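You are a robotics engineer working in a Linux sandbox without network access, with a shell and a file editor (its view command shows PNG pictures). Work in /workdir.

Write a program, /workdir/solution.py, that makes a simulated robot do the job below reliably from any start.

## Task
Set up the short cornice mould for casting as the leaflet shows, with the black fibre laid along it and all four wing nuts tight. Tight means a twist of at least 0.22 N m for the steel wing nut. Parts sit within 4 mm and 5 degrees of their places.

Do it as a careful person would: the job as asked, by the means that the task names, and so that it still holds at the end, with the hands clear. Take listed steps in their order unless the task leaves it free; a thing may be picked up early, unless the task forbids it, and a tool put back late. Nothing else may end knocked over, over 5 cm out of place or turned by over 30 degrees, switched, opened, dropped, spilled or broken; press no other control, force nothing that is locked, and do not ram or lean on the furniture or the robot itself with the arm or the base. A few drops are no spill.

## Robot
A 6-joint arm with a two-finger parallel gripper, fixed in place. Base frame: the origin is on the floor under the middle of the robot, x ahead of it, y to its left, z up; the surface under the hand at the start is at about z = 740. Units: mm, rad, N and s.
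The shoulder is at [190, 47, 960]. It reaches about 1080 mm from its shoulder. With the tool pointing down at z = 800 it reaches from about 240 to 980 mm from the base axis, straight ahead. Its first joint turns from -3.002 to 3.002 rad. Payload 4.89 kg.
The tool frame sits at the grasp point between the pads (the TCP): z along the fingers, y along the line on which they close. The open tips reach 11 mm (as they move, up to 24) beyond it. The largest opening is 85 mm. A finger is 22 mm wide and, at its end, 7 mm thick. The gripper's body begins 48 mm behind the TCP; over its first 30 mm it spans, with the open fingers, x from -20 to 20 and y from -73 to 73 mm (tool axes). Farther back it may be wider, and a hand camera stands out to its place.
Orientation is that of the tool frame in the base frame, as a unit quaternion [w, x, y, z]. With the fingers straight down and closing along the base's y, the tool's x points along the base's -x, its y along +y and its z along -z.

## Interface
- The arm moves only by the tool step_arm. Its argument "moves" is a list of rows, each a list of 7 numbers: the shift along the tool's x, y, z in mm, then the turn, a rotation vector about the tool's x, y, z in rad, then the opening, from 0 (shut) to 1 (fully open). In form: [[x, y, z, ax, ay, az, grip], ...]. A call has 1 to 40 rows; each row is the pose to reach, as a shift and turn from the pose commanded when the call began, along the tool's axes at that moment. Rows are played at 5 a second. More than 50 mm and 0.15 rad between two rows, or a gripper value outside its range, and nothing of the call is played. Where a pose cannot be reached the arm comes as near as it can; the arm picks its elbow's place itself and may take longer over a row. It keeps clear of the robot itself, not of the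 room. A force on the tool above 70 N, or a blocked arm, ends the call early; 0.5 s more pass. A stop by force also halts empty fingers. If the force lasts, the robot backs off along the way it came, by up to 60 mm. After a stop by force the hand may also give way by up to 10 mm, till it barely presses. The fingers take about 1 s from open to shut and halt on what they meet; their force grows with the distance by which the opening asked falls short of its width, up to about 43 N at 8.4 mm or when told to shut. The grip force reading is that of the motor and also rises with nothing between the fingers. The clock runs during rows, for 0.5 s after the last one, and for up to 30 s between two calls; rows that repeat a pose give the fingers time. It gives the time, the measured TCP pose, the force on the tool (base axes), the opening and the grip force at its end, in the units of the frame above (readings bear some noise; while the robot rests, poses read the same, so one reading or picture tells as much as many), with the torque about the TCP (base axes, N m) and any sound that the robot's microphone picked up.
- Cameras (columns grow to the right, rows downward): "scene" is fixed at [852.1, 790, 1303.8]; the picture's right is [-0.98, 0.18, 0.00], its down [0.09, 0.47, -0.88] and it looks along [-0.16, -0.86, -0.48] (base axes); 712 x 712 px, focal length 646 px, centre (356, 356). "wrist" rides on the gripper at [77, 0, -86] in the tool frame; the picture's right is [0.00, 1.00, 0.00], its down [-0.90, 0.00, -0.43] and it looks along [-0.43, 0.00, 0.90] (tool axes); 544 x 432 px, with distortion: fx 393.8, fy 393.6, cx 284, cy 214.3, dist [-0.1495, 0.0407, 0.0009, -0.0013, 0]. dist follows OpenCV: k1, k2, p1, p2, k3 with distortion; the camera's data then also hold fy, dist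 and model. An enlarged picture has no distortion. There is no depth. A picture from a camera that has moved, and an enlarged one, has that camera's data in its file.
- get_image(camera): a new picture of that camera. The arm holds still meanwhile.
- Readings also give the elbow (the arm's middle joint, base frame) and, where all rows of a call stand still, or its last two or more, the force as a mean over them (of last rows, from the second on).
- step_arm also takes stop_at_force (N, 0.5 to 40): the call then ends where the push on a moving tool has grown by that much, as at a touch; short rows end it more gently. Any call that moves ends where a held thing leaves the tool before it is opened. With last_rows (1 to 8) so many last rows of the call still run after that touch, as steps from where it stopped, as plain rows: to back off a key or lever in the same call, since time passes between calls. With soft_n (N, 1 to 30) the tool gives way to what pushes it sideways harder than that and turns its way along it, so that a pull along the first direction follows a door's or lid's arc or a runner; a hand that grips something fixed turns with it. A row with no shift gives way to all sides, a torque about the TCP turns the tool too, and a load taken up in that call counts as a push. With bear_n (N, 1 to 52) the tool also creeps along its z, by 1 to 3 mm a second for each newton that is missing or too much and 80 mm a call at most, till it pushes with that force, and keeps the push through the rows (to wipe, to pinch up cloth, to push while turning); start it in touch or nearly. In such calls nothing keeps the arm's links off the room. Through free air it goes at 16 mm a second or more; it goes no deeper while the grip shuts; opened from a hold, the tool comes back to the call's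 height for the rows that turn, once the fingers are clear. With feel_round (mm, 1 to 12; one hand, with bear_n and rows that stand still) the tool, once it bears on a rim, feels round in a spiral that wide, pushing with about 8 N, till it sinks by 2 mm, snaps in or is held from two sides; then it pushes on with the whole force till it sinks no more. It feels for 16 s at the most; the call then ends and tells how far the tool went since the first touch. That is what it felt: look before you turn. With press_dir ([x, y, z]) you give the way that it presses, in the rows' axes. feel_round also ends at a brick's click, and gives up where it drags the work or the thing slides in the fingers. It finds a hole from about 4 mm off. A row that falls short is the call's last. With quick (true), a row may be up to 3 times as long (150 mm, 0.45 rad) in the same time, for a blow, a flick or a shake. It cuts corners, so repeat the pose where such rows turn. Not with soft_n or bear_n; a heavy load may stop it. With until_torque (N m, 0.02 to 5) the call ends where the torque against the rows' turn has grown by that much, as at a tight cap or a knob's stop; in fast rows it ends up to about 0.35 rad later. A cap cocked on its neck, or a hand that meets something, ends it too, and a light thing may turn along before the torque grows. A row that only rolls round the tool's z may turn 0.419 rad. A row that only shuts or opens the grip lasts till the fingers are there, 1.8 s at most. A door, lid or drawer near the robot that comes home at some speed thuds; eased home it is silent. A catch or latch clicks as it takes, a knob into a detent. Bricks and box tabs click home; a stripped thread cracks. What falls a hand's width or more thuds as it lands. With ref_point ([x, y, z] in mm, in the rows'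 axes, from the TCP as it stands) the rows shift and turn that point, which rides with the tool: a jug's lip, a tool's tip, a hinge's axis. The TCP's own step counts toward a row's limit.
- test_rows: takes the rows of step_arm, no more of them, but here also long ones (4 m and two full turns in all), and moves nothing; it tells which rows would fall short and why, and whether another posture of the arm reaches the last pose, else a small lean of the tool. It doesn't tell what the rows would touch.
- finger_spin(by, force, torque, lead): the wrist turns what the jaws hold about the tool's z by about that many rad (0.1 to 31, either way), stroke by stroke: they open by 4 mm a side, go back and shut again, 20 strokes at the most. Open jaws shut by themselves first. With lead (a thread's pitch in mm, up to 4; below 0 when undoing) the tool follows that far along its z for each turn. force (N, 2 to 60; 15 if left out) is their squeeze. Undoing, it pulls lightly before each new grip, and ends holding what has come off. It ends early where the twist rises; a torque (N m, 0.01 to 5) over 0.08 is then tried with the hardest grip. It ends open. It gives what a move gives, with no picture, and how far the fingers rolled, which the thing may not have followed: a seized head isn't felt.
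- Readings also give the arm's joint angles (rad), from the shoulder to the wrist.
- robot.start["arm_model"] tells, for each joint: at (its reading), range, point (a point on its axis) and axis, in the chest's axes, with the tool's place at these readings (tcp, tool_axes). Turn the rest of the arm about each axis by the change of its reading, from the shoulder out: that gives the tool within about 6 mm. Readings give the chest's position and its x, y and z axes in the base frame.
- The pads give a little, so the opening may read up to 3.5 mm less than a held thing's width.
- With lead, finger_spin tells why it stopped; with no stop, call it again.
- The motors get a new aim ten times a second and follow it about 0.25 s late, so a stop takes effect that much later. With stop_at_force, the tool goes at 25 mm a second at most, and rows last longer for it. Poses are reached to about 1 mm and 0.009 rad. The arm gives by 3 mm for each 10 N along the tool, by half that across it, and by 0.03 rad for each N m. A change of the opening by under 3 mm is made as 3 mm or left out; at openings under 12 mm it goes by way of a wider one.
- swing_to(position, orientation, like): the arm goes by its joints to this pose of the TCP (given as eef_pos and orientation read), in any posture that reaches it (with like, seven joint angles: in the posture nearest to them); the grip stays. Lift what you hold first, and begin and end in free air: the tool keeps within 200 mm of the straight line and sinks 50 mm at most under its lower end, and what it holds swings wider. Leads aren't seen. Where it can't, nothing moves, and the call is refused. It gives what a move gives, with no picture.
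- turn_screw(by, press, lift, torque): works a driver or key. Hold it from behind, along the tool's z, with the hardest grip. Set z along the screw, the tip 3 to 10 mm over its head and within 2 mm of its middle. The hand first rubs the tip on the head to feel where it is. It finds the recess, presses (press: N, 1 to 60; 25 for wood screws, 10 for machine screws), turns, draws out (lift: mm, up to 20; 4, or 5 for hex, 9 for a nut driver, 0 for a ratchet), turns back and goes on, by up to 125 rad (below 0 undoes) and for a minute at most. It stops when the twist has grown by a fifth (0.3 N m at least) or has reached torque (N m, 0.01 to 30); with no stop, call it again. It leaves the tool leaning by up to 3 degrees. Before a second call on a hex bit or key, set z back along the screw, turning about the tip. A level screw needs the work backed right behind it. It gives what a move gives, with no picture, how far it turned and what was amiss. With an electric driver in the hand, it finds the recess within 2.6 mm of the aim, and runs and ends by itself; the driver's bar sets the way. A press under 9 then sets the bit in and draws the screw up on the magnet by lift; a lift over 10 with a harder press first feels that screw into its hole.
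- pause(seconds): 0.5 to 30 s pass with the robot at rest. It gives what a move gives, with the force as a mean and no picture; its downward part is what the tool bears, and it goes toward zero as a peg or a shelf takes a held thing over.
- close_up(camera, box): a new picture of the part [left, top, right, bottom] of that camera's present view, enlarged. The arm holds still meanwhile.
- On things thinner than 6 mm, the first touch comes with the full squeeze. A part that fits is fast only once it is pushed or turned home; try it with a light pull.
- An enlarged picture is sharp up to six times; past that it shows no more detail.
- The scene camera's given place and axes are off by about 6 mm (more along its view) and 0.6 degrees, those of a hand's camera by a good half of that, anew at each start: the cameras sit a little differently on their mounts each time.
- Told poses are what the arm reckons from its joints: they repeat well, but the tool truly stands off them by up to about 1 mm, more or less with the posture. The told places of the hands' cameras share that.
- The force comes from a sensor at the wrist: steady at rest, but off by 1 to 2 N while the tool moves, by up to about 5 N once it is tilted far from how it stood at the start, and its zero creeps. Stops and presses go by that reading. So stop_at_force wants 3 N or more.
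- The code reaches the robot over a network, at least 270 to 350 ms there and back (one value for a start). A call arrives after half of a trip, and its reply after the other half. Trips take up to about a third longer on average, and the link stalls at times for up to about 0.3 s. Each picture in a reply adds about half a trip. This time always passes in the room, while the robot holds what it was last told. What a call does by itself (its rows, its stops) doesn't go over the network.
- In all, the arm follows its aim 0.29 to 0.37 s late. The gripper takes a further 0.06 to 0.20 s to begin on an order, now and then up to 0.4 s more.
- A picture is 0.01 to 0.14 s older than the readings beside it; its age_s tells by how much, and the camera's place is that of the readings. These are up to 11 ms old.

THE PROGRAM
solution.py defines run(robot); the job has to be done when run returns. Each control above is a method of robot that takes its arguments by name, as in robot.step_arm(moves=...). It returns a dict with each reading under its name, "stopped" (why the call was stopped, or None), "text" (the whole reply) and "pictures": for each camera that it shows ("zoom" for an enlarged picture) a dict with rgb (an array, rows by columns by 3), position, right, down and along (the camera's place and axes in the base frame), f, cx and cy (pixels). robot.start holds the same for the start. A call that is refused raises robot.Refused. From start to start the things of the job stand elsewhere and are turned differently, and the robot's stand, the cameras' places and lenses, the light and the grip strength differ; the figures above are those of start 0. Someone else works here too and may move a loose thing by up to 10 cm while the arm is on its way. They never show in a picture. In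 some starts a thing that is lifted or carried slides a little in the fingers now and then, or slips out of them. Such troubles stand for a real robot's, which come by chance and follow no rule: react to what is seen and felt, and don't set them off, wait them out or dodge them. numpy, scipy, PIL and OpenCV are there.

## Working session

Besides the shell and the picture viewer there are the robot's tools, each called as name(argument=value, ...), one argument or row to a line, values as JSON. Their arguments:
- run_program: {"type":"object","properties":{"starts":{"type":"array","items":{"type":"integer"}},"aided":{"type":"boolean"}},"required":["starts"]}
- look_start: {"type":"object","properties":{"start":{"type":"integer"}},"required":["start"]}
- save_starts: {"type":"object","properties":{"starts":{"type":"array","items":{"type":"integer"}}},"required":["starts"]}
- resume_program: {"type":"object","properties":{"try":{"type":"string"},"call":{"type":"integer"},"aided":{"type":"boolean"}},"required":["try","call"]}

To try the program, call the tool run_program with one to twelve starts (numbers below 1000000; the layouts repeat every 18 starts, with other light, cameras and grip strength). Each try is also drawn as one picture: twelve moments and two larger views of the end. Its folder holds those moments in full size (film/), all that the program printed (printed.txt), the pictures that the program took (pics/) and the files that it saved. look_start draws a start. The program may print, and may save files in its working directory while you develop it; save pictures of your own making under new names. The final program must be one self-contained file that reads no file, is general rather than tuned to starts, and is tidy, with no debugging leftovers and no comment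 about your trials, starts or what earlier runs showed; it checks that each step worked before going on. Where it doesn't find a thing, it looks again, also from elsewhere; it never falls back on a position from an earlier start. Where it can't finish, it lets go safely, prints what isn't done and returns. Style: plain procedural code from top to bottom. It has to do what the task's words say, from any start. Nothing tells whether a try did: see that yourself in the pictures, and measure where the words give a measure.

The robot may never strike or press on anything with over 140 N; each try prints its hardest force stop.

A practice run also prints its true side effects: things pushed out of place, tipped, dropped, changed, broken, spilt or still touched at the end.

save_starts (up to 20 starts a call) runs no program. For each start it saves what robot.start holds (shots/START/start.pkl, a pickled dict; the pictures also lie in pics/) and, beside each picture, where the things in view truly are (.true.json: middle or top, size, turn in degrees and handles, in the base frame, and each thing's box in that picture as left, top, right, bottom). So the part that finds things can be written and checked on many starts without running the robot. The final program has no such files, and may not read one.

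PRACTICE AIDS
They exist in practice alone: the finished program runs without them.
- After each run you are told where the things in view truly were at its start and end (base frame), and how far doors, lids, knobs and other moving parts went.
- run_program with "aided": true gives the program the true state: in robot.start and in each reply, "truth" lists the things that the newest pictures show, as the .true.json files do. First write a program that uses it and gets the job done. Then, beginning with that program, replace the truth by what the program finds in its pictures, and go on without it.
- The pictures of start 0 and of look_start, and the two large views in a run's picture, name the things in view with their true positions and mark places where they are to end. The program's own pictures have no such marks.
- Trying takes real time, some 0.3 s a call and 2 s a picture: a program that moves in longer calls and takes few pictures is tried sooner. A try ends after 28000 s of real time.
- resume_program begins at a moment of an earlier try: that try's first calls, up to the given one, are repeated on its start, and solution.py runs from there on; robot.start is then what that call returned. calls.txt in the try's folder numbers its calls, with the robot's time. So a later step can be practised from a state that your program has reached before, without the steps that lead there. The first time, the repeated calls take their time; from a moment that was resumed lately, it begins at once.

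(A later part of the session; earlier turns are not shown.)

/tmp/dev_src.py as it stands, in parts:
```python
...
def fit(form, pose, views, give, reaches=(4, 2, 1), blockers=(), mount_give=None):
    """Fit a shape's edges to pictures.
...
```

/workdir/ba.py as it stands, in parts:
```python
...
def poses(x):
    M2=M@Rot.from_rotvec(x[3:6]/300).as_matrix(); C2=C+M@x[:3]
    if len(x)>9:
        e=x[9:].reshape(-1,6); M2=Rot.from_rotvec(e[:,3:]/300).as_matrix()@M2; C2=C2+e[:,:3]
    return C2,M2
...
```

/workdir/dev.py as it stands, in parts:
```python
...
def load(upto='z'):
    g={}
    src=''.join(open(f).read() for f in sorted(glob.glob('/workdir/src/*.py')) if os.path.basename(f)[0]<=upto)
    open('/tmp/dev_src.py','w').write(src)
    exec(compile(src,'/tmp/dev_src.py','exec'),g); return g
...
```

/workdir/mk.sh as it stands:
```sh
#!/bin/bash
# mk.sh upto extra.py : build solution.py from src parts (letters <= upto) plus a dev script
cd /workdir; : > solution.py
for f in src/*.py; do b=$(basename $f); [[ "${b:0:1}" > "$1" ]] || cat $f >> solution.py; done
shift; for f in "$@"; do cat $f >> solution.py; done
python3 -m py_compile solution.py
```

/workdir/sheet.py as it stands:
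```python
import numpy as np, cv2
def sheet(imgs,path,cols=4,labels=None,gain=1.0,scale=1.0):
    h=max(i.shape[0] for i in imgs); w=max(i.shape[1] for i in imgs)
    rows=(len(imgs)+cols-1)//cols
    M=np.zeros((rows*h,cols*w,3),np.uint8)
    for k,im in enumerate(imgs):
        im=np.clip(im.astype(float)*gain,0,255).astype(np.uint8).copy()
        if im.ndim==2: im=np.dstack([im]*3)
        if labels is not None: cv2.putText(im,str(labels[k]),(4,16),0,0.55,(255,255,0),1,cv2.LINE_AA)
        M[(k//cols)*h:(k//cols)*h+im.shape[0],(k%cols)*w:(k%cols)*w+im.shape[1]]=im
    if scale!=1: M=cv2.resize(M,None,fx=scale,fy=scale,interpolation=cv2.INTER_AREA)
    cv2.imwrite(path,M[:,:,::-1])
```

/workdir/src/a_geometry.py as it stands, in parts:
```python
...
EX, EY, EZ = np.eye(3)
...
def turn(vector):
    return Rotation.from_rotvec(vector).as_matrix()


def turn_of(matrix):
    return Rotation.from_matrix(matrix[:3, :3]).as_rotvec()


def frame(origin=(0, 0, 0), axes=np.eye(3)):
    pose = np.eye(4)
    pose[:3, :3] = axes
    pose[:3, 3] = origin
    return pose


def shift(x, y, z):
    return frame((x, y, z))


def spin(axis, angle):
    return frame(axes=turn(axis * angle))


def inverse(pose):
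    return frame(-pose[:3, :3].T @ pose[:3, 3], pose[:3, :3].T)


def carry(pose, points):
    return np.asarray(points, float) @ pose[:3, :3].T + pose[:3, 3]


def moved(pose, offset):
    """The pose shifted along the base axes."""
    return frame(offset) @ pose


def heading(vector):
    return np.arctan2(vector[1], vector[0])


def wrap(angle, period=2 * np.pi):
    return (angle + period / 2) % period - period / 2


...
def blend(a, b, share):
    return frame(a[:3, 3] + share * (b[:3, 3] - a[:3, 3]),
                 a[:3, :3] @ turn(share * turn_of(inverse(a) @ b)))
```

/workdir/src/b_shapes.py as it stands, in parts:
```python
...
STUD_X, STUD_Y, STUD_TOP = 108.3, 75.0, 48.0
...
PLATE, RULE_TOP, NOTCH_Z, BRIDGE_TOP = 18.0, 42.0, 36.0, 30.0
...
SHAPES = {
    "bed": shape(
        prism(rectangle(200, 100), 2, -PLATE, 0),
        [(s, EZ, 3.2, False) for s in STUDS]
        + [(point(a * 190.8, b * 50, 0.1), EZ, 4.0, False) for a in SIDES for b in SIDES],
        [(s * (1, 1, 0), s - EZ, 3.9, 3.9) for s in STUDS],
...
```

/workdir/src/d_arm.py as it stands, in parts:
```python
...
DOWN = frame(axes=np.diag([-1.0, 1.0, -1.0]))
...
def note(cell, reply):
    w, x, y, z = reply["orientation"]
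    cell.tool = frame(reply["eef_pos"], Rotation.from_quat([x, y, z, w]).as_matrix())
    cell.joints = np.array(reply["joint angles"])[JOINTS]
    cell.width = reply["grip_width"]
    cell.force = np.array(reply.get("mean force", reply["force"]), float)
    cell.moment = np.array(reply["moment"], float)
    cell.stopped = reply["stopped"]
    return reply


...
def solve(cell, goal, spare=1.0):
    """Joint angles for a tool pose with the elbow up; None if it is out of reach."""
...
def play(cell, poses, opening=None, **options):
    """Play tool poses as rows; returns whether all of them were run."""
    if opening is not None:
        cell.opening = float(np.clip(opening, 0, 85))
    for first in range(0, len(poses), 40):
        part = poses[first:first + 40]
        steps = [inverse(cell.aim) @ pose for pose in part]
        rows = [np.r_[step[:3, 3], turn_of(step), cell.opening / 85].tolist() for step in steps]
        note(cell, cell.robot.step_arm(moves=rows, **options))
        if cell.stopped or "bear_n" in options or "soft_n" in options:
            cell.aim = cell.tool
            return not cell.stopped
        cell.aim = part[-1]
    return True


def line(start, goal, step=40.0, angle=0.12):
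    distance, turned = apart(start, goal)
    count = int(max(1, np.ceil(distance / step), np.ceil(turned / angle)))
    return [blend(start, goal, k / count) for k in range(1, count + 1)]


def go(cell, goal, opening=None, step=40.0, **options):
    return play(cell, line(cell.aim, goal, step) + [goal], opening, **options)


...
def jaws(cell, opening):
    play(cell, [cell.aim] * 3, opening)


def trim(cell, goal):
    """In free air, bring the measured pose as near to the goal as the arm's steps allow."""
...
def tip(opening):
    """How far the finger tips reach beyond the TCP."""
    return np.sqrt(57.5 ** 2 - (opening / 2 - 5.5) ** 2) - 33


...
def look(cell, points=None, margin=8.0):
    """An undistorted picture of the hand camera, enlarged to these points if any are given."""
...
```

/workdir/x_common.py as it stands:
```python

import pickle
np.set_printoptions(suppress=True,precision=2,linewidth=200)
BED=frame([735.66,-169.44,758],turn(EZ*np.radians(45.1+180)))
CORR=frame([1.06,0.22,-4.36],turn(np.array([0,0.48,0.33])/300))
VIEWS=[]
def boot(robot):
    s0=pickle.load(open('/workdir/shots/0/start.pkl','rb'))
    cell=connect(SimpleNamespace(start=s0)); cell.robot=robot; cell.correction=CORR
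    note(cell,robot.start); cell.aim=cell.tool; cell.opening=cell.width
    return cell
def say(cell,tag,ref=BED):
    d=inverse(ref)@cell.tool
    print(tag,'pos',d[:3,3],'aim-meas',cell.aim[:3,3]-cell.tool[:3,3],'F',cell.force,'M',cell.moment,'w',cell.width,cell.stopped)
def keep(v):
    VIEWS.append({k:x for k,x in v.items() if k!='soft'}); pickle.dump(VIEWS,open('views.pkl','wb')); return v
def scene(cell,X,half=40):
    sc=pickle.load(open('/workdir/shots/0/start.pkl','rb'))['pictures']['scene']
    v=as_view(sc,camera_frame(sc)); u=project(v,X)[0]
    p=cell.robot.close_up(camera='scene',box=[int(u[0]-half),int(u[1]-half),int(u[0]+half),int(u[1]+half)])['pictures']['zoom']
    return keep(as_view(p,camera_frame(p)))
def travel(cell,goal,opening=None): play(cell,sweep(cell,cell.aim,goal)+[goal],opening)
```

View /workdir/v/a.png

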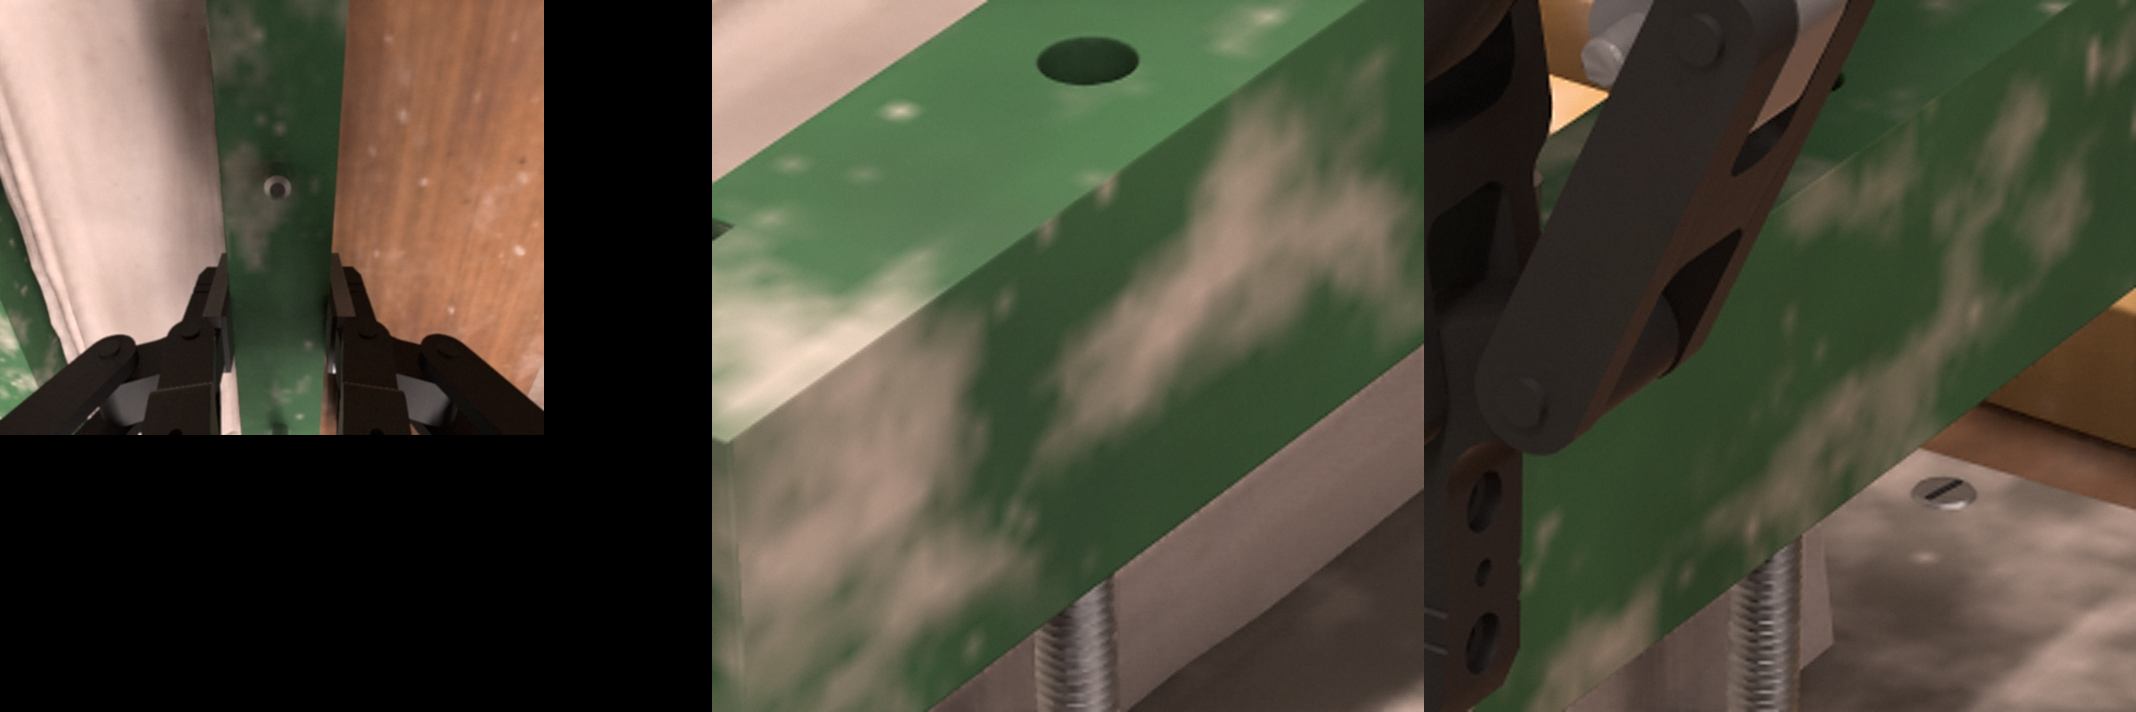

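```bash
cd /workdir && python3 -c "
import cv2
im=cv2.imread('v/leaf.png'); print(im.shape)
cv2.imwrite('v/a.png',cv2.resize(im,None,fx=0.62,fy=0.62,interpolation=cv2.INTER_AREA))
"; cat shots/0/*.true.json shots/0/pics/*scene.true.json 2>/dev/null | head -c 3000; ls shots/0 shots/0/pics
```

```text
(2136, 2136, 3)
{"time_s": 0.0, "things": [{"name": "green side rule", "centre": [578.0, -10.0, 767.0], "size": [360.0, 30.0, 54.0], "yaw": 46.0, "tilt": 0, "foot_top_z": [740.0, 794.0], "box": [366, 349, 492, 487]}, {"name": "red end stop", "centre": [740.0, 8.0, 764.0], "size": [12.0, 130.0, 48.0], "yaw": -44.0, "tilt": 0, "foot_top_z": [740.0, 788.0], "box": [306, 392, 362, 461]}, {"name": "pine lath", "centre": [534.0, -322.0, 750.0], "size": [348.0, 14.0, 20.0], "yaw": -48.0, "tilt": 0, "foot_top_z": [740.0, 760.0], "box": [341, 299, 492, 352]}, {"name": "blue bridge", "centre": [937.0, -19.0, 755.0], "size": [18.0, 174.0, 30.0], "yaw": -145.0, "tilt": 0, "foot_top_z": [740.0, 770.0], "box": [162, 403, 243, 472]}, {"name": "green side rule", "centre": [612.0, -62.0, 767.0], "size": [360.0, 30.0, 54.0], "yaw": -136.0, "tilt": 0, "foot_top_z": [740.0, 794.0], "box": [332, 338, 466, 465]}, {"name": "red end stop", "centre": [773.0, 132.0, 764.0], "size": [12.0, 130.0, 48.0], "yaw": 50.0, "tilt": 0, "foot_top_z": [740.0, 788.0], "box": [281, 451, 371, 514]}, {"name": "pine lath", "centre": [474.0, -331.0, 750.0], "size": [348.0, 14.0, 20.0], "yaw": -42.0, "tilt": 0, "foot_top_z": [740.0, 760.0], "box": [363, 298, 524, 347]}, {"name": "blue bridge", "centre": [987.0, 34.0, 755.0], "size": [18.0, 174.0, 30.0], "yaw": -132.0, "tilt": 0, "foot_top_z": [740.0, 770.0], "box": [114, 432, 217, 495]}, {"name": "fibre wad", "centre": [862.0, 157.0, 749.0], "size": [74.0, 38.0, 19.0],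 "yaw": 118.0, "tilt": 0, "foot_top_z": [740.0, 759.0], "box": [235, 494, 278, 534]}, {"name": "fibre wad", "centre": [972.0, 219.0, 749.0], "size": [74.0, 38.0, 19.0], "yaw": 163.0, "tilt": 0, "foot_top_z": [740.0, 759.0], "box": [135, 546, 200, 581]}, {"name": "fibre wad", "centre": [1112.0, -5.0, 749.0], "size": [74.0, 38.0, 19.0], "yaw": 122.0, "tilt": 0, "foot_top_z": [740.0, 759.0], "box": [55, 444, 92, 476]}, {"name": "brass pin", "centre": [549.0, -464.0, 763.0], "size": [14.0, 14.0, 47.0], "yaw": 54.0, "tilt": 0, "foot_top_z": [740.0, 787.0], "box": [384, 281, 391, 303]}, {"name": "brass pin", "centre": [681.0, -515.0, 763.0], "size": [14.0, 14.0, 47.0], "yaw": -123.0, "tilt": 0, "foot_top_z": [740.0, 787.0], "box": [320, 277, 327, 298]}, {"name": "brass pin", "centre": [422.0, -153.0, 763.0], "size": [14.0, 14.0, 47.0], "yaw": -71.0, "tilt": 0, "foot_top_z": [740.0, 787.0], "box": [493, 341, 502, 366]}, {"name": "brass pin", "centre": [746.0, -354.0, 763.0], "size": [14.0, 14.0, 47.0], "yaw": 59.0, "tilt": 0, "foot_top_z": [740.0, 787.0], "box": [298, 310, 306, 333]}, {"name": "steel wing nut", "centre": [359.0, -333.0, 748.0], "size": [41.0, 15.0, 19.0], "yaw": 60.0, "tilt": 90, "foot_top_z": [740.0, 755.0], "box": [486, 312, 498, 322]}]}shots/0:
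pics
start.pkl

shots/0/pics:
000_scene.json
000_scene.png
000_scene.true.json
000_wrist.json
000_wrist.png
000_wrist.true.json
```

View /workdir/v/a.png

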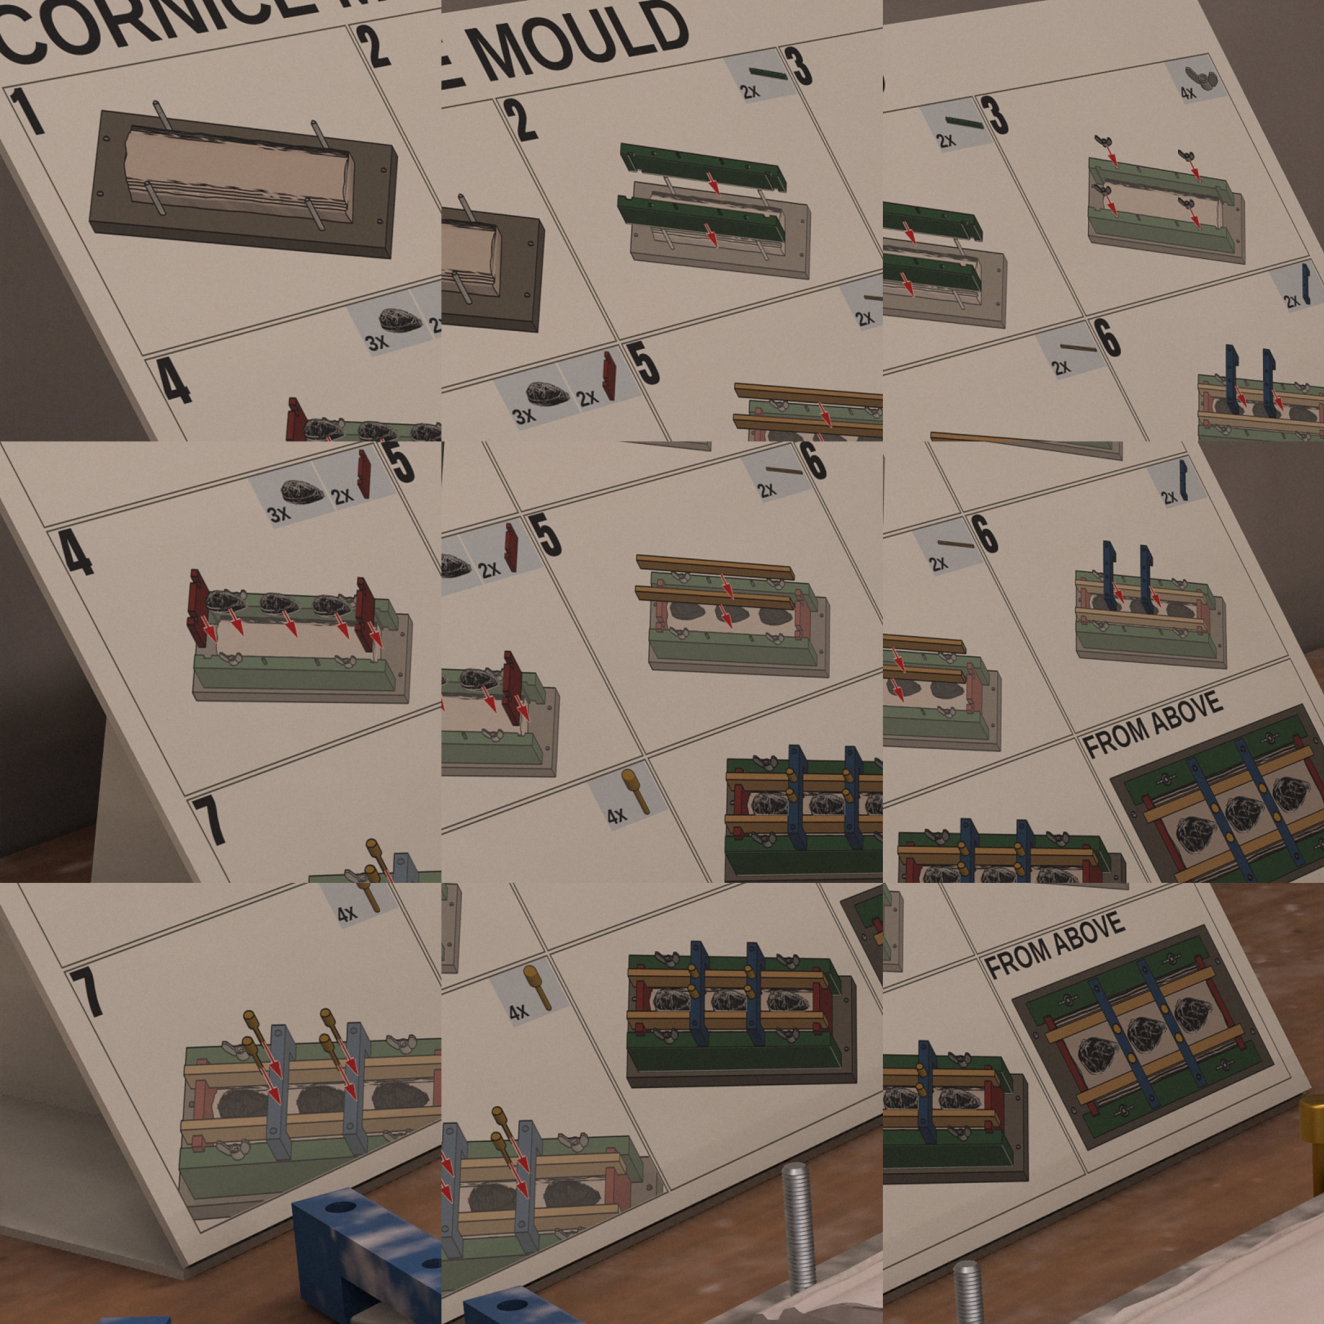

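```bash
cd /workdir && python3 -c "
import pickle,cv2,numpy as np
from sheet import sheet
ims=[];L=[]
for s in list(range(18))+[18,19,36,1013]:
    st=pickle.load(open(f'shots/{s}/start.pkl','rb')); ims.append(st['pictures']['scene']['rgb']); L.append(s)
sheet(ims[:12],'v/a.png',cols=4,labels=L[:12],scale=0.68,gain=1.2)
sheet(ims[12:],'v/b.png',cols=4,labels=L[12:],scale=0.68,gain=1.2)
"
```

```text
(no output)
```

View /workdir/v/a.png

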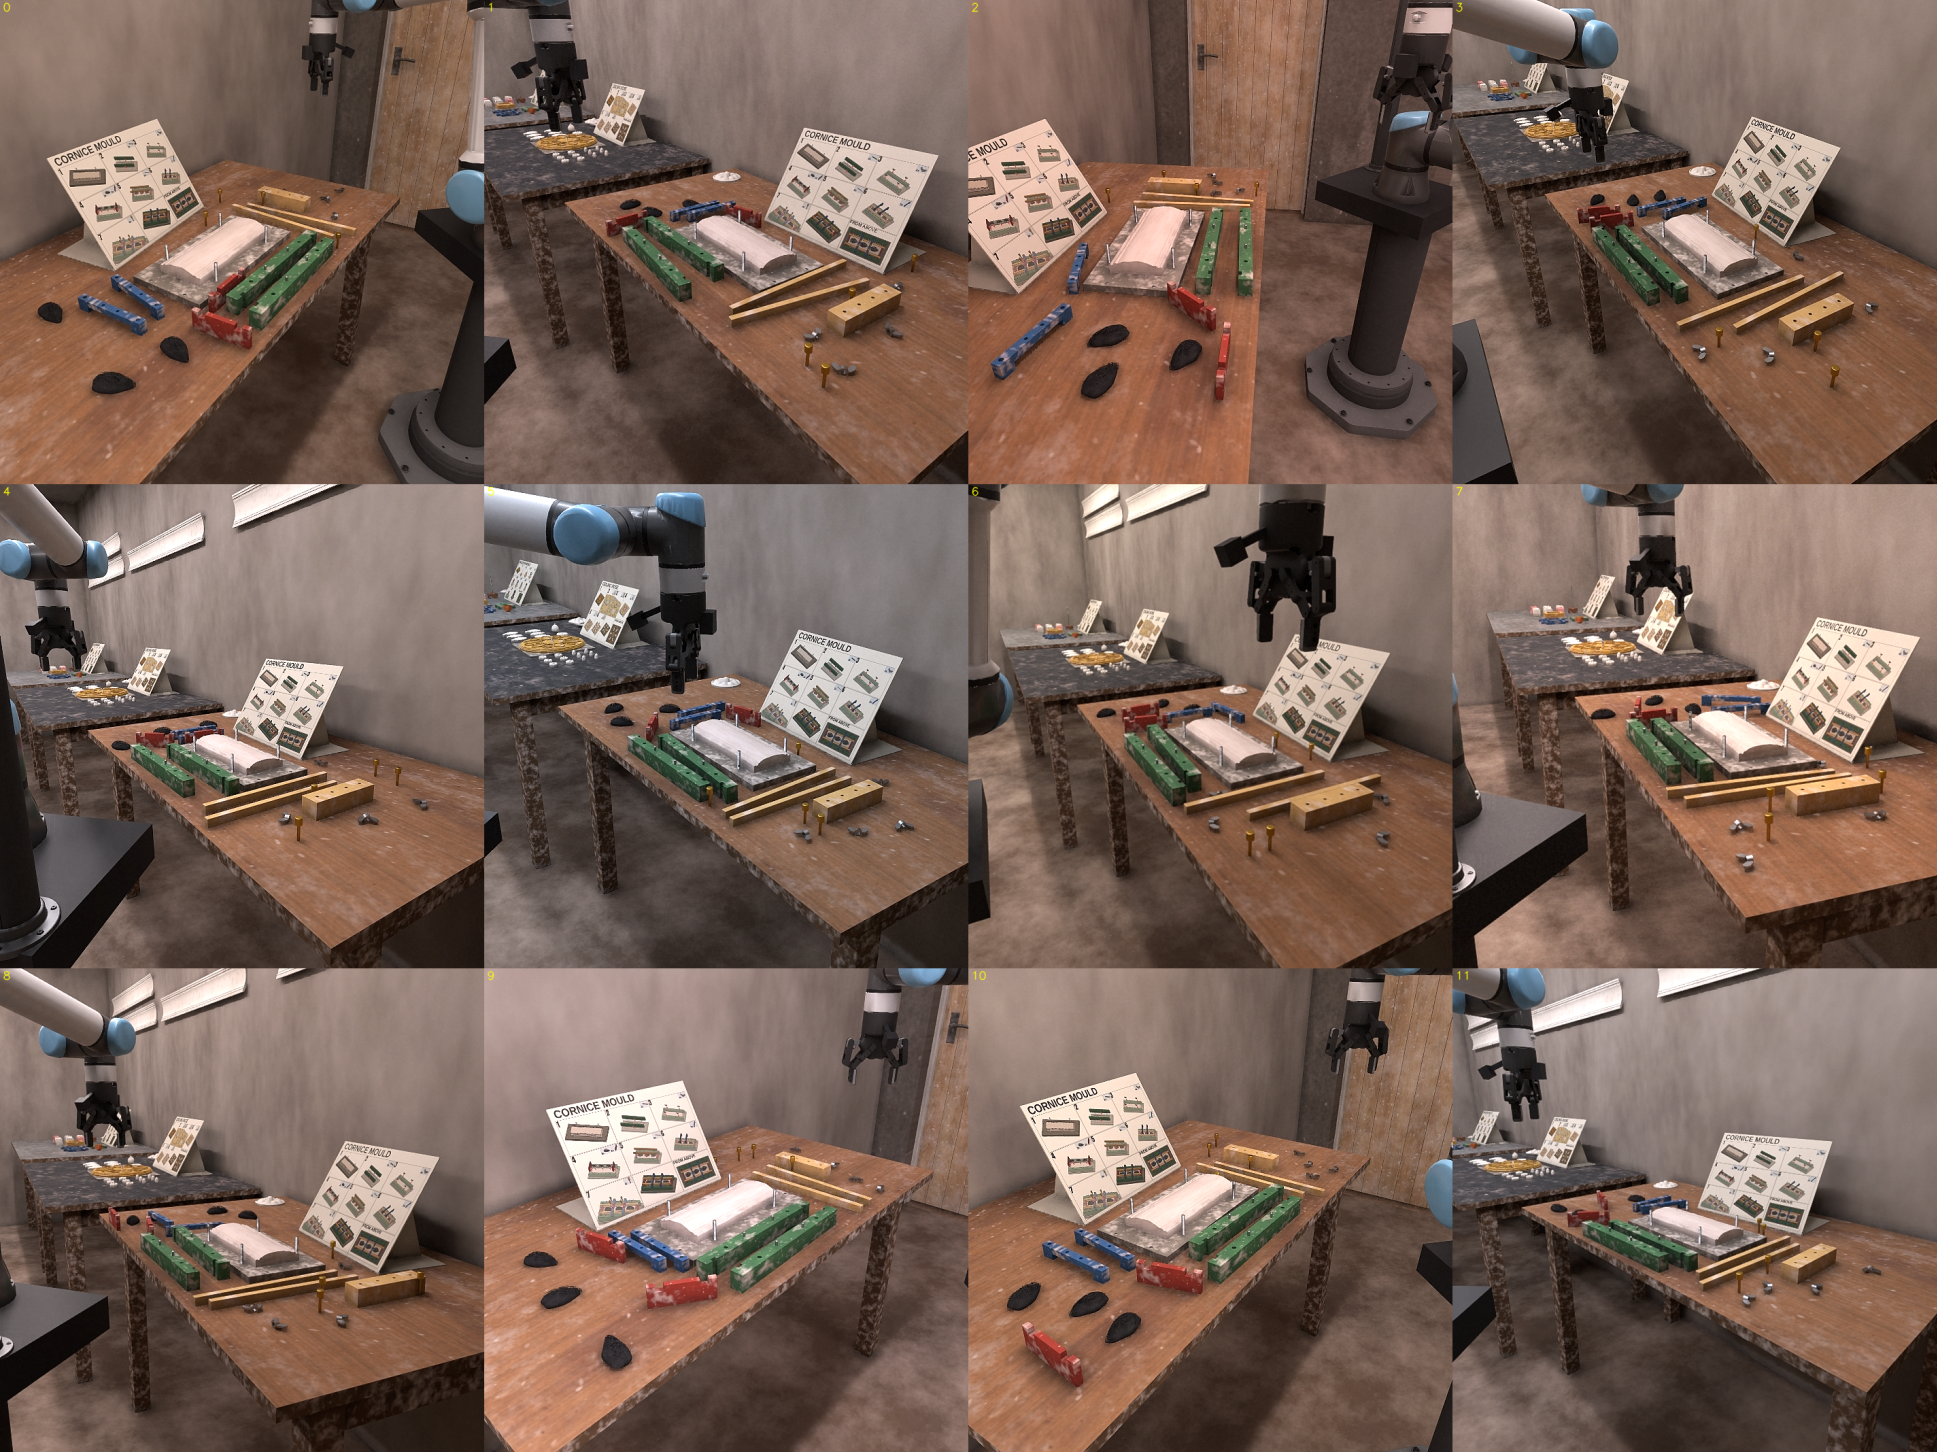

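View /workdir/v/b.png

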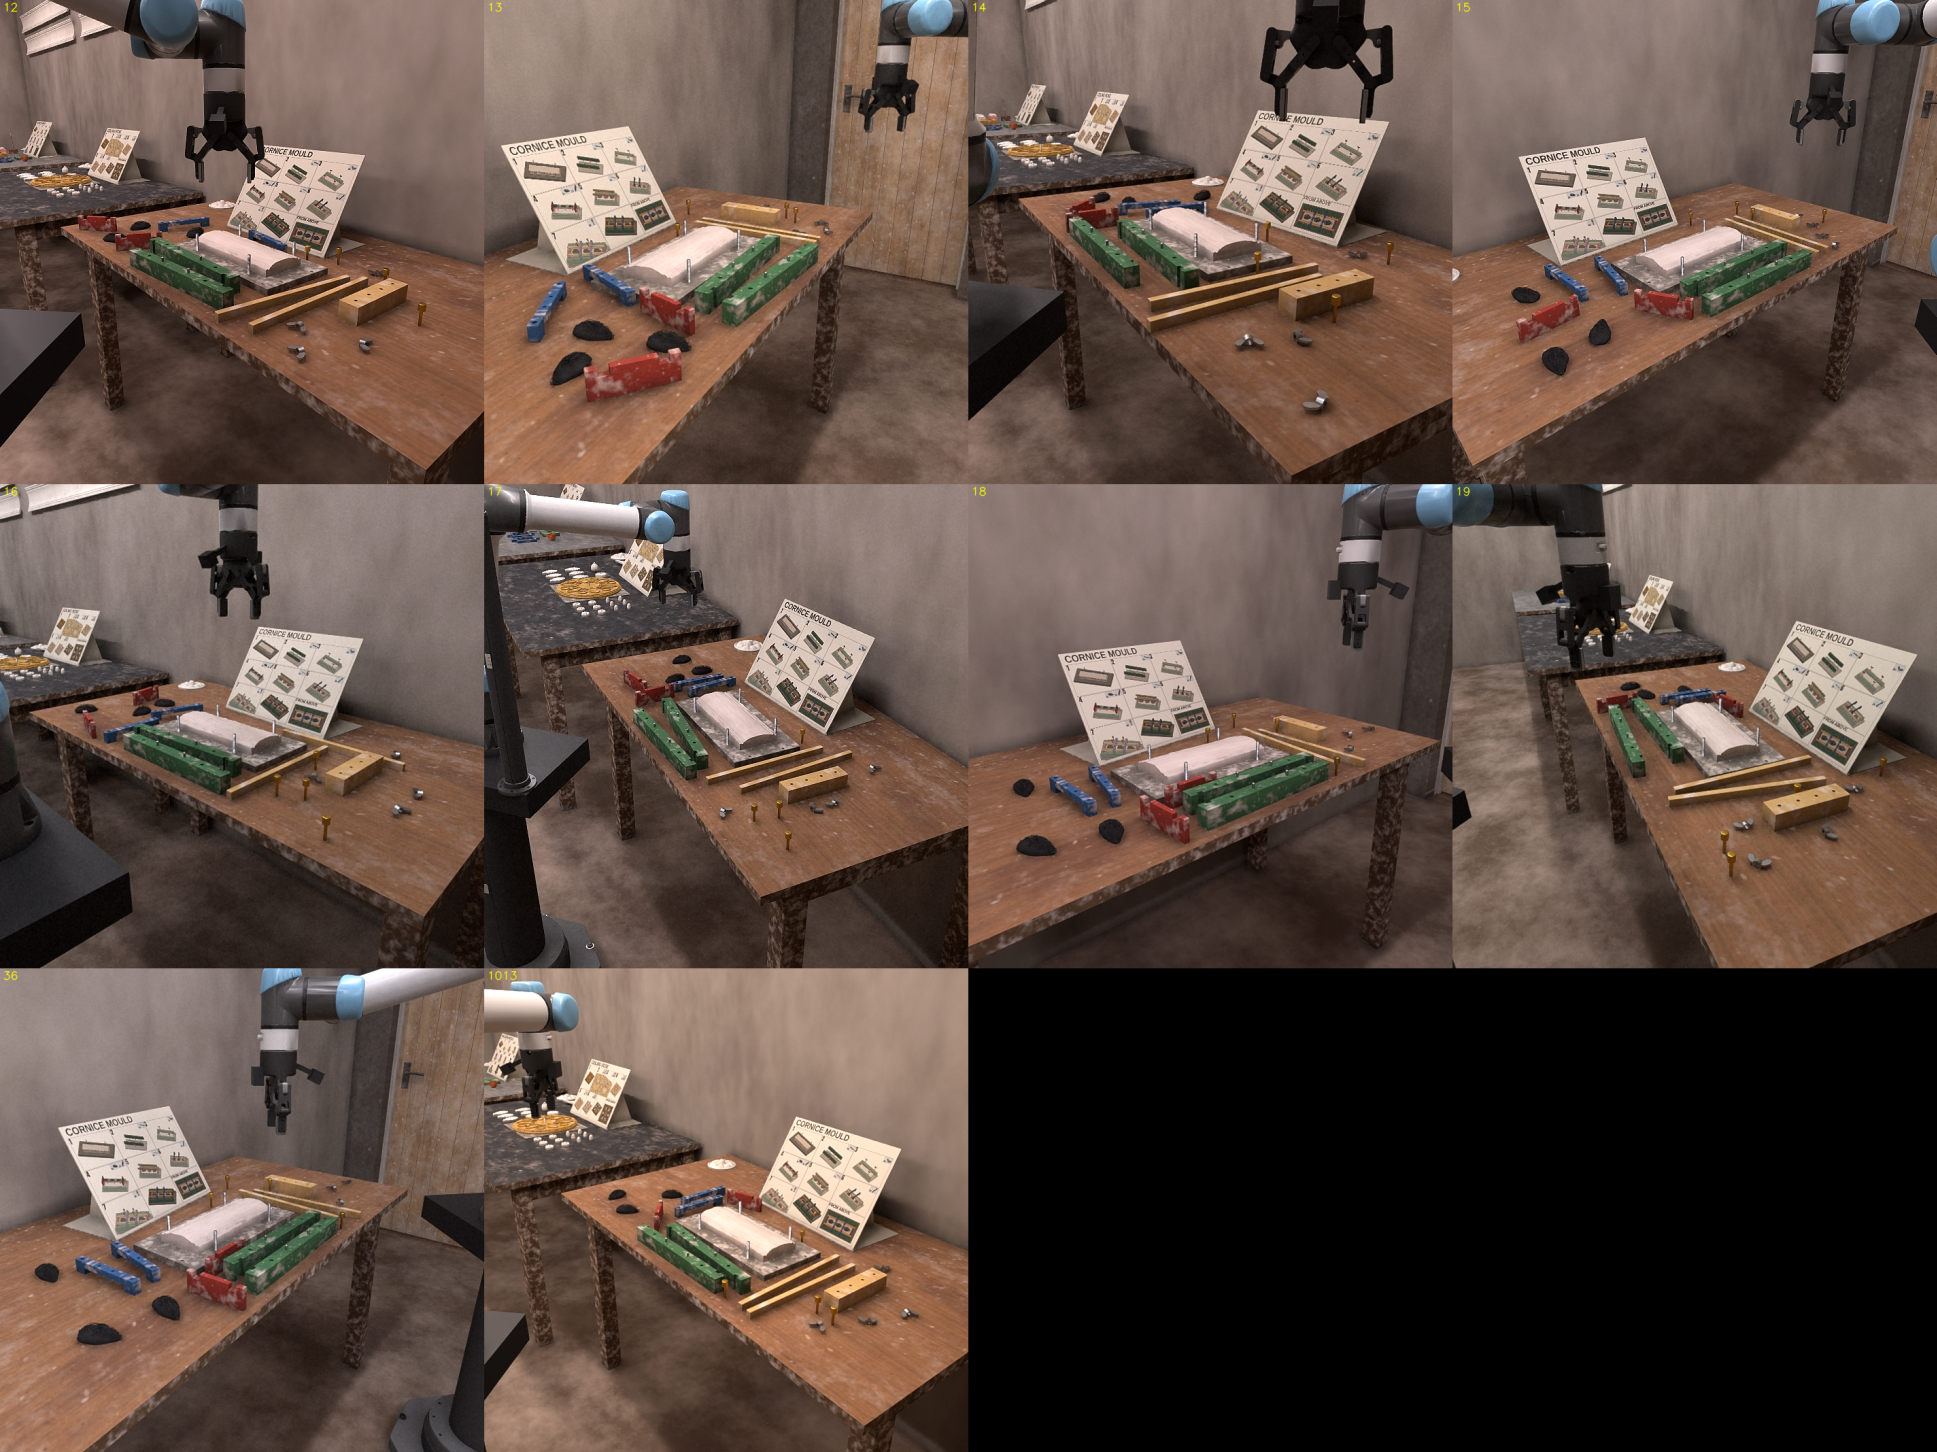

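```bash
cd /workdir && cat >> x_common.py <<'EOF'
def rep(cell,tag,ref=None):
    ref=BED if ref is None else ref
    d=inverse(ref)@cell.tool
    print(tag,d[:3,3],'yaw',round(1000*wrap(heading(d[:3,0]),np.pi),1),'tilt',1000*d[:2,2],'F',ref[:3,:3].T@cell.force,'M',ref[:3,:3].T@cell.moment,'w',cell.width,(cell.stopped or '')[:70])
def extra(reply):
    print('   >>',' | '.join(l for l in reply['text'].split('\n') if l.split(':')[0] not in ('time_s','eef_pos','orientation','force','moment','grip_width','gripper_force','joint angles','elbow','chest position','chest axes','mean force')))
EOF
python3 - <<'EOF'
import re
s=open('/workdir/src/d_arm.py').read()
s=s.replace('''    cell.stopped = reply["stopped"]
''','''    cell.stopped = reply["stopped"]
    cell.text = reply["text"]
''')
open('/workdir/src/d_arm.py','w').write(s)
EOF
cat > x5.py <<'EOF'
def run(robot):
    cell=boot(robot)
    rule=frame([578,-10,740],turn(EZ*np.radians(46+180)))
    G=shift(0,0,RULE_TOP-32+tip(30))@spin(EZ,np.pi)@DOWN     # tool in the rule's frame
    go(cell,moved(rule@G,[0,0,150]),44)
    v=keep(look(cell)); rule,sh,_=fit(SHAPES['rule'],rule,[v],[2,2,.5,0,0,.02],(2,1)); print(rule[:3,3],sh)
    go(cell,moved(rule@G,[0,0,50])); trim(cell,moved(rule@G,[0,0,50]))
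    go(cell,rule@G,stop_at_force=8); say(cell,'down',rule)
    jaws(cell,0); say(cell,'shut',rule)
    def inhand(G):
        v=keep(look(cell))
        p,sh,_=fit(SHAPES['rule'],cell.tool@inverse(G),[v],[6,1,6,.02,.03,.02],(6,4,2,1,.5)); G2=inverse(p)@cell.tool
        print('in hand',(G@inverse(G2))[:3,3],turn_of(G@inverse(G2))*1000,sh); return G2
    G=inhand(G)
    go(cell,moved(cell.aim,[0,0,90]),step=20); say(cell,'up',rule); G=inhand(G)
    goal=BED@shift(1.0,-STUD_Y+1.0,0)
    go(cell,moved(goal@G,[0,0,75])); G=inhand(G)
    go(cell,moved(goal@G,[0,0,52])); trim(cell,moved(goal@G,[0,0,52]))
    d=inverse(BED)@cell.tool@inverse(G); print('holes',carry(d,[[STUD_X,0,0],[-STUD_X,0,0]]))
    go(cell,moved(cell.aim,[0,0,-10]),step=2,stop_at_force=4); rep(cell,'in')
    if cell.stopped:
        play(cell,[cell.aim]*3,bear_n=6,feel_round=3); rep(cell,'felt'); print(cell.text)
    d=inverse(BED)@cell.tool@inverse(G); print('holes',carry(d,[[STUD_X,0,0],[-STUD_X,0,0]]))
    G=inhand(G)
    d=inverse(BED)@cell.tool@inverse(G); print('holes',carry(d,[[STUD_X,0,0],[-STUD_X,0,0]]))
    go(cell,moved(cell.aim,[0,0,-50]),step=4,stop_at_force=8); rep(cell,'in')
    jaws(cell,42); say(cell,'open')
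    go(cell,moved(cell.aim,[0,0,150])); keep(look(cell))
EOF
./mk.sh d x_common.py x5.py
```

```text
(no output)
```

resume_program(
  try="008_start0",
  call=16,
)

```text
start 0: the program ran to its end; ended at 69 s after 20 calls; force stops 0; side effects: none; picture: runs/012_start0/film.png
truly, at the start (base frame, mm): green side rule middle [578.0, -10.0, 767.0], turned 46.0 degrees; red end stop middle [740.0, 8.0, 764.0], turned -44.0 degrees; pine lath middle [534.0, -322.0, 750.0], turned -48.0 degrees; blue bridge middle [937.0, -19.0, 755.0], turned -145.0 degrees; green side rule middle [612.0, -62.0, 767.0], turned -136.0 degrees; red end stop middle [773.0, 132.0, 764.0], turned 50.0 degrees; pine lath middle [474.0, -331.0, 750.0], turned -42.0 degrees; blue bridge middle [987.0, 34.0, 755.0], turned -132.0 degrees; fibre wad middle [862.0, 157.0, 749.0], turned 118.0 degrees; fibre wad middle [972.0, 219.0, 749.0], turned 163.0 degrees; fibre wad middle [1112.0, -5.0, 749.0], turned 122.0 degrees; brass pin middle [549.0, -464.0, 763.0], turned 54.0 degrees; brass pin middle [681.0, -515.0, 763.0], turned -123.0 degrees; brass pin middle [422.0, -153.0, 763.0], turned -71.0 degrees; brass pin middle [746.0, -354.0, 763.0], turned 59.0 degrees; steel wing nut middle [359.0, -333.0, 748.0], turned 60.0 degrees
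truly, at the end (base frame, mm): green side rule middle [683.0, -117.0, 785.0], turned 45.0 degrees; red end stop middle [740.0, 8.0, 764.0], turned -44.0 degrees; pine lath middle [534.0, -322.0, 750.0], turned -48.0 degrees; blue bridge middle [937.0, -19.0, 755.0], turned -145.0 degrees; green side rule middle [788.0, -222.0, 785.0], turned -135.0 degrees; red end stop middle [773.0, 132.0, 764.0], turned 50.0 degrees; pine lath middle [474.0, -331.0, 750.0], turned -42.0 degrees; blue bridge middle [987.0, 34.0, 755.0], turned -132.0 degrees; fibre wad middle [862.0, 157.0, 749.0], turned 118.0 degrees; fibre wad middle [972.0, 219.0, 749.0], turned 163.0 degrees; fibre wad middle [1112.0, -5.0, 749.0], turned 122.0 degrees; brass pin middle [549.0, -464.0, 763.0], turned 54.0 degrees; brass pin middle [681.0, -515.0, 763.0], turned -123.0 degrees; brass pin middle [422.0, -153.0, 763.0], turned -71.0 degrees; brass pin middle [746.0, -354.0, 763.0], turned 59.0 degrees; steel wing nut middle [359.0, -333.0, 748.0], turned 60.0 degrees
[578.55 -10.12 740.07] 0.975
down pos [ 0.58 -0.35 33.83] aim-meas [ 0.65  0.18 -0.12] F [0.1 0.  0.1] M [-0.01  0.02  0.01] w 45.1 None
shut pos [ 0.58 -0.49 33.83] aim-meas [ 0.75  0.08 -0.12] F [0.09 0.07 0.38] M [-0.05  0.1   0.08] w 30.1 None
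in hand [-0.92  0.04  0.23] [-6.1  -4.9   2.51] 0.9615384615384616
up pos [  0.65  -0.42 123.83] aim-meas [ 0.75  0.18 -0.12] F [-0.1  0.  -3.4] M [ 0.   -0.02  0.  ] w 30.1 None
in hand [-0.04  0.03 -0.02] [ 0.38 -0.33  0.38] 0.9215686274509803
in hand [-0.29  0.    0.11] [-1.15  2.47 -0.85] 0.8461538461538461
holes [[ 109.58  -73.84   51.28]
 [-107.02  -74.02   52.35]]
in [  2.85 -74.32  82.4 ] yaw -1.2 tilt [-5.85  6.76] F [ 0.21  0.07 -1.9 ] M [-0.   -0.03  0.02] w 30.1 stopped in row 4: the force on the tool changed by as much as was aske
felt [  1.44 -75.03  42.6 ] yaw -2.9 tilt [-15.69  19.54] F [ 0.06 -0.11  0.29] M [ 0.01 -0.02  0.02] w 30.1 stopped in row 3: it sank and bears again, or is held from two sides; 
time_s: 62.5
eef_pos: [681.5, -117.5, 800.6]
orientation: [0.011, -0.382, 0.924, -0.006]
force: [0.1, 0.1, -2.3]
mean force: [-0.12, 0.04, 0.29]
moment: [-0.02, 0.01, 0.02]
grip_width: 30.1
gripper_force: 42.8
joint angles: [-0.403, 0.579, 0.0, 1.77, 2.374, 1.564, -1.187]
elbow: [277.0, -85.1, 1316.1]
joints allow a turn about the tool's z of: [4.189, -1.745]
the tool went since the first touch: [0.2, 1.6, -39.4]
chest position: [0.1, -0.1, 959.9]
chest axes: [[1.0, 0.0, -0.0001], [0.0, 1.0, 0.0], [0.0001, 0.0, 1.0]]
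stopped in row 3: it sank and bears again, or is held from two sides; the commanded pose is now the measured one
holes [[ 107.96  -74.41    7.84]
 [-108.62  -74.2    10.64]]
in hand [-0.13 -0.02 -0.11] [ 0.66 -1.88 -0.16] 0.9019607843137255
holes [[ 108.18  -74.49    7.86]
 [-108.4   -73.99   10.23]]
in [  1.3  -74.88  42.6 ] yaw -2.9 tilt [-15.69  19.54] F [ 0.07 -0.21 -2.2 ] M [ 0.01 -0.01  0.  ] w 30.1 stopped in row 3: the force on the tool changed by as much as was aske
open pos [  1.16 -75.17  42.4 ] aim-meas [ 0.1 -0.3  0.2] F [-0.84  1.2  -0.97] M [0.04 0.04 0.  ] w 42.0 None
```

```bash
cd /workdir && tail -3 runs/012_start0/calls.txt && python3 - <<'EOF'
s=open('/workdir/src/d_arm.py').read()
old=s[s.index('        if cell.stopped or "bear_n"'):s.index('def line(')]
new='''        if cell.stopped or "bear_n" in options:
            cell.aim = halted([cell.aim] + part, cell.tool) if "row's line" in cell.text else cell.tool
            return not cell.stopped
        cell.aim = part[-1]
    return True


def halted(poses, tool):
    """The pose on a path that is nearest to where the tool has stopped."""
    def coordinates(pose):
        return np.r_[pose[:3, 3] - tool[:3, 3], 100 * turn_of(pose @ inverse(tool))]

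    nearest = []
    for a, b in zip(poses, poses[1:]):
        here, way = coordinates(a), coordinates(b) - coordinates(a)
        share = np.clip(-here @ way / (way @ way + 1e-9), 0, 1)
        nearest.append((np.linalg.norm(here + share * way), blend(a, b, share)))
    return min(nearest, key=lambda pair: pair[0])[1]


'''
s=s.replace(old,new)
open('/workdir/src/d_arm.py','w').write(s)
EOF
cat > x6.py <<'EOF'
def run(robot):
    cell=boot(robot)
    nut=frame([350.6,-328.3,747.6],turn(EZ*np.radians(60.4)))@spin(EX,np.pi/2)
    G=frame([0,-7.5+1+tip(41),14.5],np.array([EZ,-EX,-EY]).T)
    travel(cell,moved(nut@G,[0,0,150]),52); go(cell,moved(nut@G,[0,0,40])); trim(cell,moved(nut@G,[0,0,40]))
    v=keep(look(cell,nut[:3,3],25)); nut,sh,_=fit(SHAPES['nut'],nut,[v],[2,.3,2,0,.05,0],(2,1,.5)); print(nut[:3,3],sh)
    go(cell,nut@G,stop_at_force=6); say(cell,'down',nut)
    jaws(cell,0); say(cell,'shut',nut)
    def nuthand(G):
        p=cell.tool@inverse(G); v=keep(look(cell,carry(p,[0,0,9]),25))
        p,sh,_=fit(SHAPES['nut'],p,[v],[1,3,3,.2,.1,.1],(3,2,1,.5)); G2=inverse(p)@cell.tool
        print('in hand',(G@inverse(G2))[:3,3],turn_of(G@inverse(G2))*1000,sh); return G2
    go(cell,moved(cell.aim,[0,0,150]),step=20); G=nuthand(G)
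    best=None
    for s in (0,np.pi):
      for l in (28,-28):
        stand=BED@shift(0,-STUD_Y,RULE_TOP+7.5*np.sin(np.radians(28)))@spin(EZ,s+0.5)@spin(EX,np.radians(l))
        T=stand@G
        if (inverse(BED)@T)[1,2]>0 and T[2,2]<0: best=T; S=s+0.5
    print(solve(cell,best),(inverse(BED)@best))
    travel(cell,moved(best,[0,0,100])); G=nuthand(G)
    go(cell,moved(best,[0,0,10])); go(cell,moved(best,[0,0,0.5]),step=2,stop_at_force=3); say(cell,'set'); G=nuthand(G)
    jaws(cell,52); keep(look(cell,best[:3,3],50))
    go(cell,cell.aim@shift(0,0,-30)); go(cell,moved(cell.aim,[0,0,80]))
    nut=BED@shift(0,-STUD_Y,RULE_TOP)@spin(EZ,S)
    for s in (0,np.pi):
        G=shift(0,0,7+tip(41))@spin(EZ,np.pi/2+s)@DOWN
        j=solve(cell,nut@G); print(j)
        if j is not None and j[5]<0: break
    travel(cell,moved(nut@G,[0,0,35]))
    v=keep(look(cell,nut[:3,3],30)); n0=nut; nut,sh,_=fit(SHAPES['nut'],nut,[v],[3,3,.3,0,0,.1],(4,2,1,.5)); print('stands',(inverse(n0)@nut)[:3,3],turn_of(inverse(n0)@nut),sh)
    trim(cell,moved(nut@G,[0,0,35])); go(cell,nut@G,stop_at_force=6); jaws(cell,0); say(cell,'shut',nut)
    go(cell,moved(cell.aim,[0,0,30]),step=20); G=nuthand(G)
    goal=BED@shift(STUD_X,-STUD_Y,STUD_TOP)@spin(EZ,S)
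    go(cell,moved(goal@G,[0,0,25])); G=nuthand(G); go(cell,moved(goal@G,[0,0,4])); trim(cell,moved(goal@G,[0,0,4]))
    print('nut at',(inverse(goal)@cell.tool@inverse(G))[:3]); keep(look(cell,goal[:3,3],25))
    print(cell.text)
EOF
./mk.sh d x_common.py x6.py
```

```text
34 66.3 s step_arm
35 68.3 s step_arm
36 68.6 s close_up
```

resume_program(
  try="012_start0",
  call=36,
)

```text
start 0: the program crashed; ended at 87 s after 7 calls; force stops 0; side effects: cast nut0 is still touched; picture: runs/013_start0/film.png
truly, at the start (base frame, mm): green side rule middle [578.0, -10.0, 767.0], turned 46.0 degrees; red end stop middle [740.0, 8.0, 764.0], turned -44.0 degrees; pine lath middle [534.0, -322.0, 750.0], turned -48.0 degrees; blue bridge middle [937.0, -19.0, 755.0], turned -145.0 degrees; green side rule middle [612.0, -62.0, 767.0], turned -136.0 degrees; red end stop middle [773.0, 132.0, 764.0], turned 50.0 degrees; pine lath middle [474.0, -331.0, 750.0], turned -42.0 degrees; blue bridge middle [987.0, 34.0, 755.0], turned -132.0 degrees; fibre wad middle [862.0, 157.0, 749.0], turned 118.0 degrees; fibre wad middle [972.0, 219.0, 749.0], turned 163.0 degrees; fibre wad middle [1112.0, -5.0, 749.0], turned 122.0 degrees; brass pin middle [549.0, -464.0, 763.0], turned 54.0 degrees; brass pin middle [681.0, -515.0, 763.0], turned -123.0 degrees; brass pin middle [422.0, -153.0, 763.0], turned -71.0 degrees; brass pin middle [746.0, -354.0, 763.0], turned 59.0 degrees; steel wing nut middle [359.0, -333.0, 748.0], turned 60.0 degrees
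truly, at the end (base frame, mm): green side rule middle [683.0, -117.0, 785.0], turned 45.0 degrees; red end stop middle [740.0, 8.0, 764.0], turned -44.0 degrees; pine lath middle [534.0, -322.0, 750.0], turned -48.0 degrees; blue bridge middle [937.0, -19.0, 755.0], turned -145.0 degrees; green side rule middle [788.0, -222.0, 785.0], turned -135.0 degrees; red end stop middle [773.0, 132.0, 764.0], turned 50.0 degrees; pine lath middle [474.0, -331.0, 750.0], turned -42.0 degrees; blue bridge middle [987.0, 34.0, 755.0], turned -132.0 degrees; fibre wad middle [862.0, 157.0, 749.0], turned 118.0 degrees; fibre wad middle [972.0, 219.0, 749.0], turned 163.0 degrees; fibre wad middle [1112.0, -5.0, 749.0], turned 122.0 degrees; brass pin middle [549.0, -464.0, 763.0], turned 54.0 degrees; brass pin middle [681.0, -515.0, 763.0], turned -123.0 degrees; brass pin middle [422.0, -153.0, 763.0], turned -71.0 degrees; brass pin middle [746.0, -354.0, 763.0], turned 59.0 degrees; steel wing nut middle [359.0, -332.0, 897.0], turned 61.0 degrees
[ 350.73 -328.25  747.86] 0.9727891156462585
down pos [ 0.29 16.24 14.49] aim-meas [-0.13 -0.26 -0.23] F [ 0.2 -0.1  0.3] M [0.01 0.03 0.01] w 52.5 None
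shut pos [ 0.29 16.64 14.49] aim-meas [-0.13 -0.26 -0.63] F [0.37 0.08 0.82] M [0.02 0.05 0.01] w 40.9 None
in hand [0.27 1.   0.44] [-13.36   0.41   8.64] 0.9692307692307692
None [[ -0.23   0.88  -0.41   3.19]
 [  0.42   0.47   0.77 -80.54]
 [  0.88   0.    -0.48  65.07]
 [  0.     0.     0.     1.  ]]
Traceback (most recent call last):
  File "solution.py", line 566, in run
    travel(cell,moved(best,[0,0,100])); G=nuthand(G)
    ~~~~~~^^^^^^^^^^^^^^^^^^^^^^^^^^^^
  File "solution.py", line 539, in travel
    def travel(cell,goal,opening=None): play(cell,sweep(cell,cell.aim,goal)+[goal],opening)
                                                  ~~~~~~~~~~~~~~~~~~~~~~~~~^~~~~~~
TypeError: unsupported operand type(s) for +: 'NoneType' and 'list'
```

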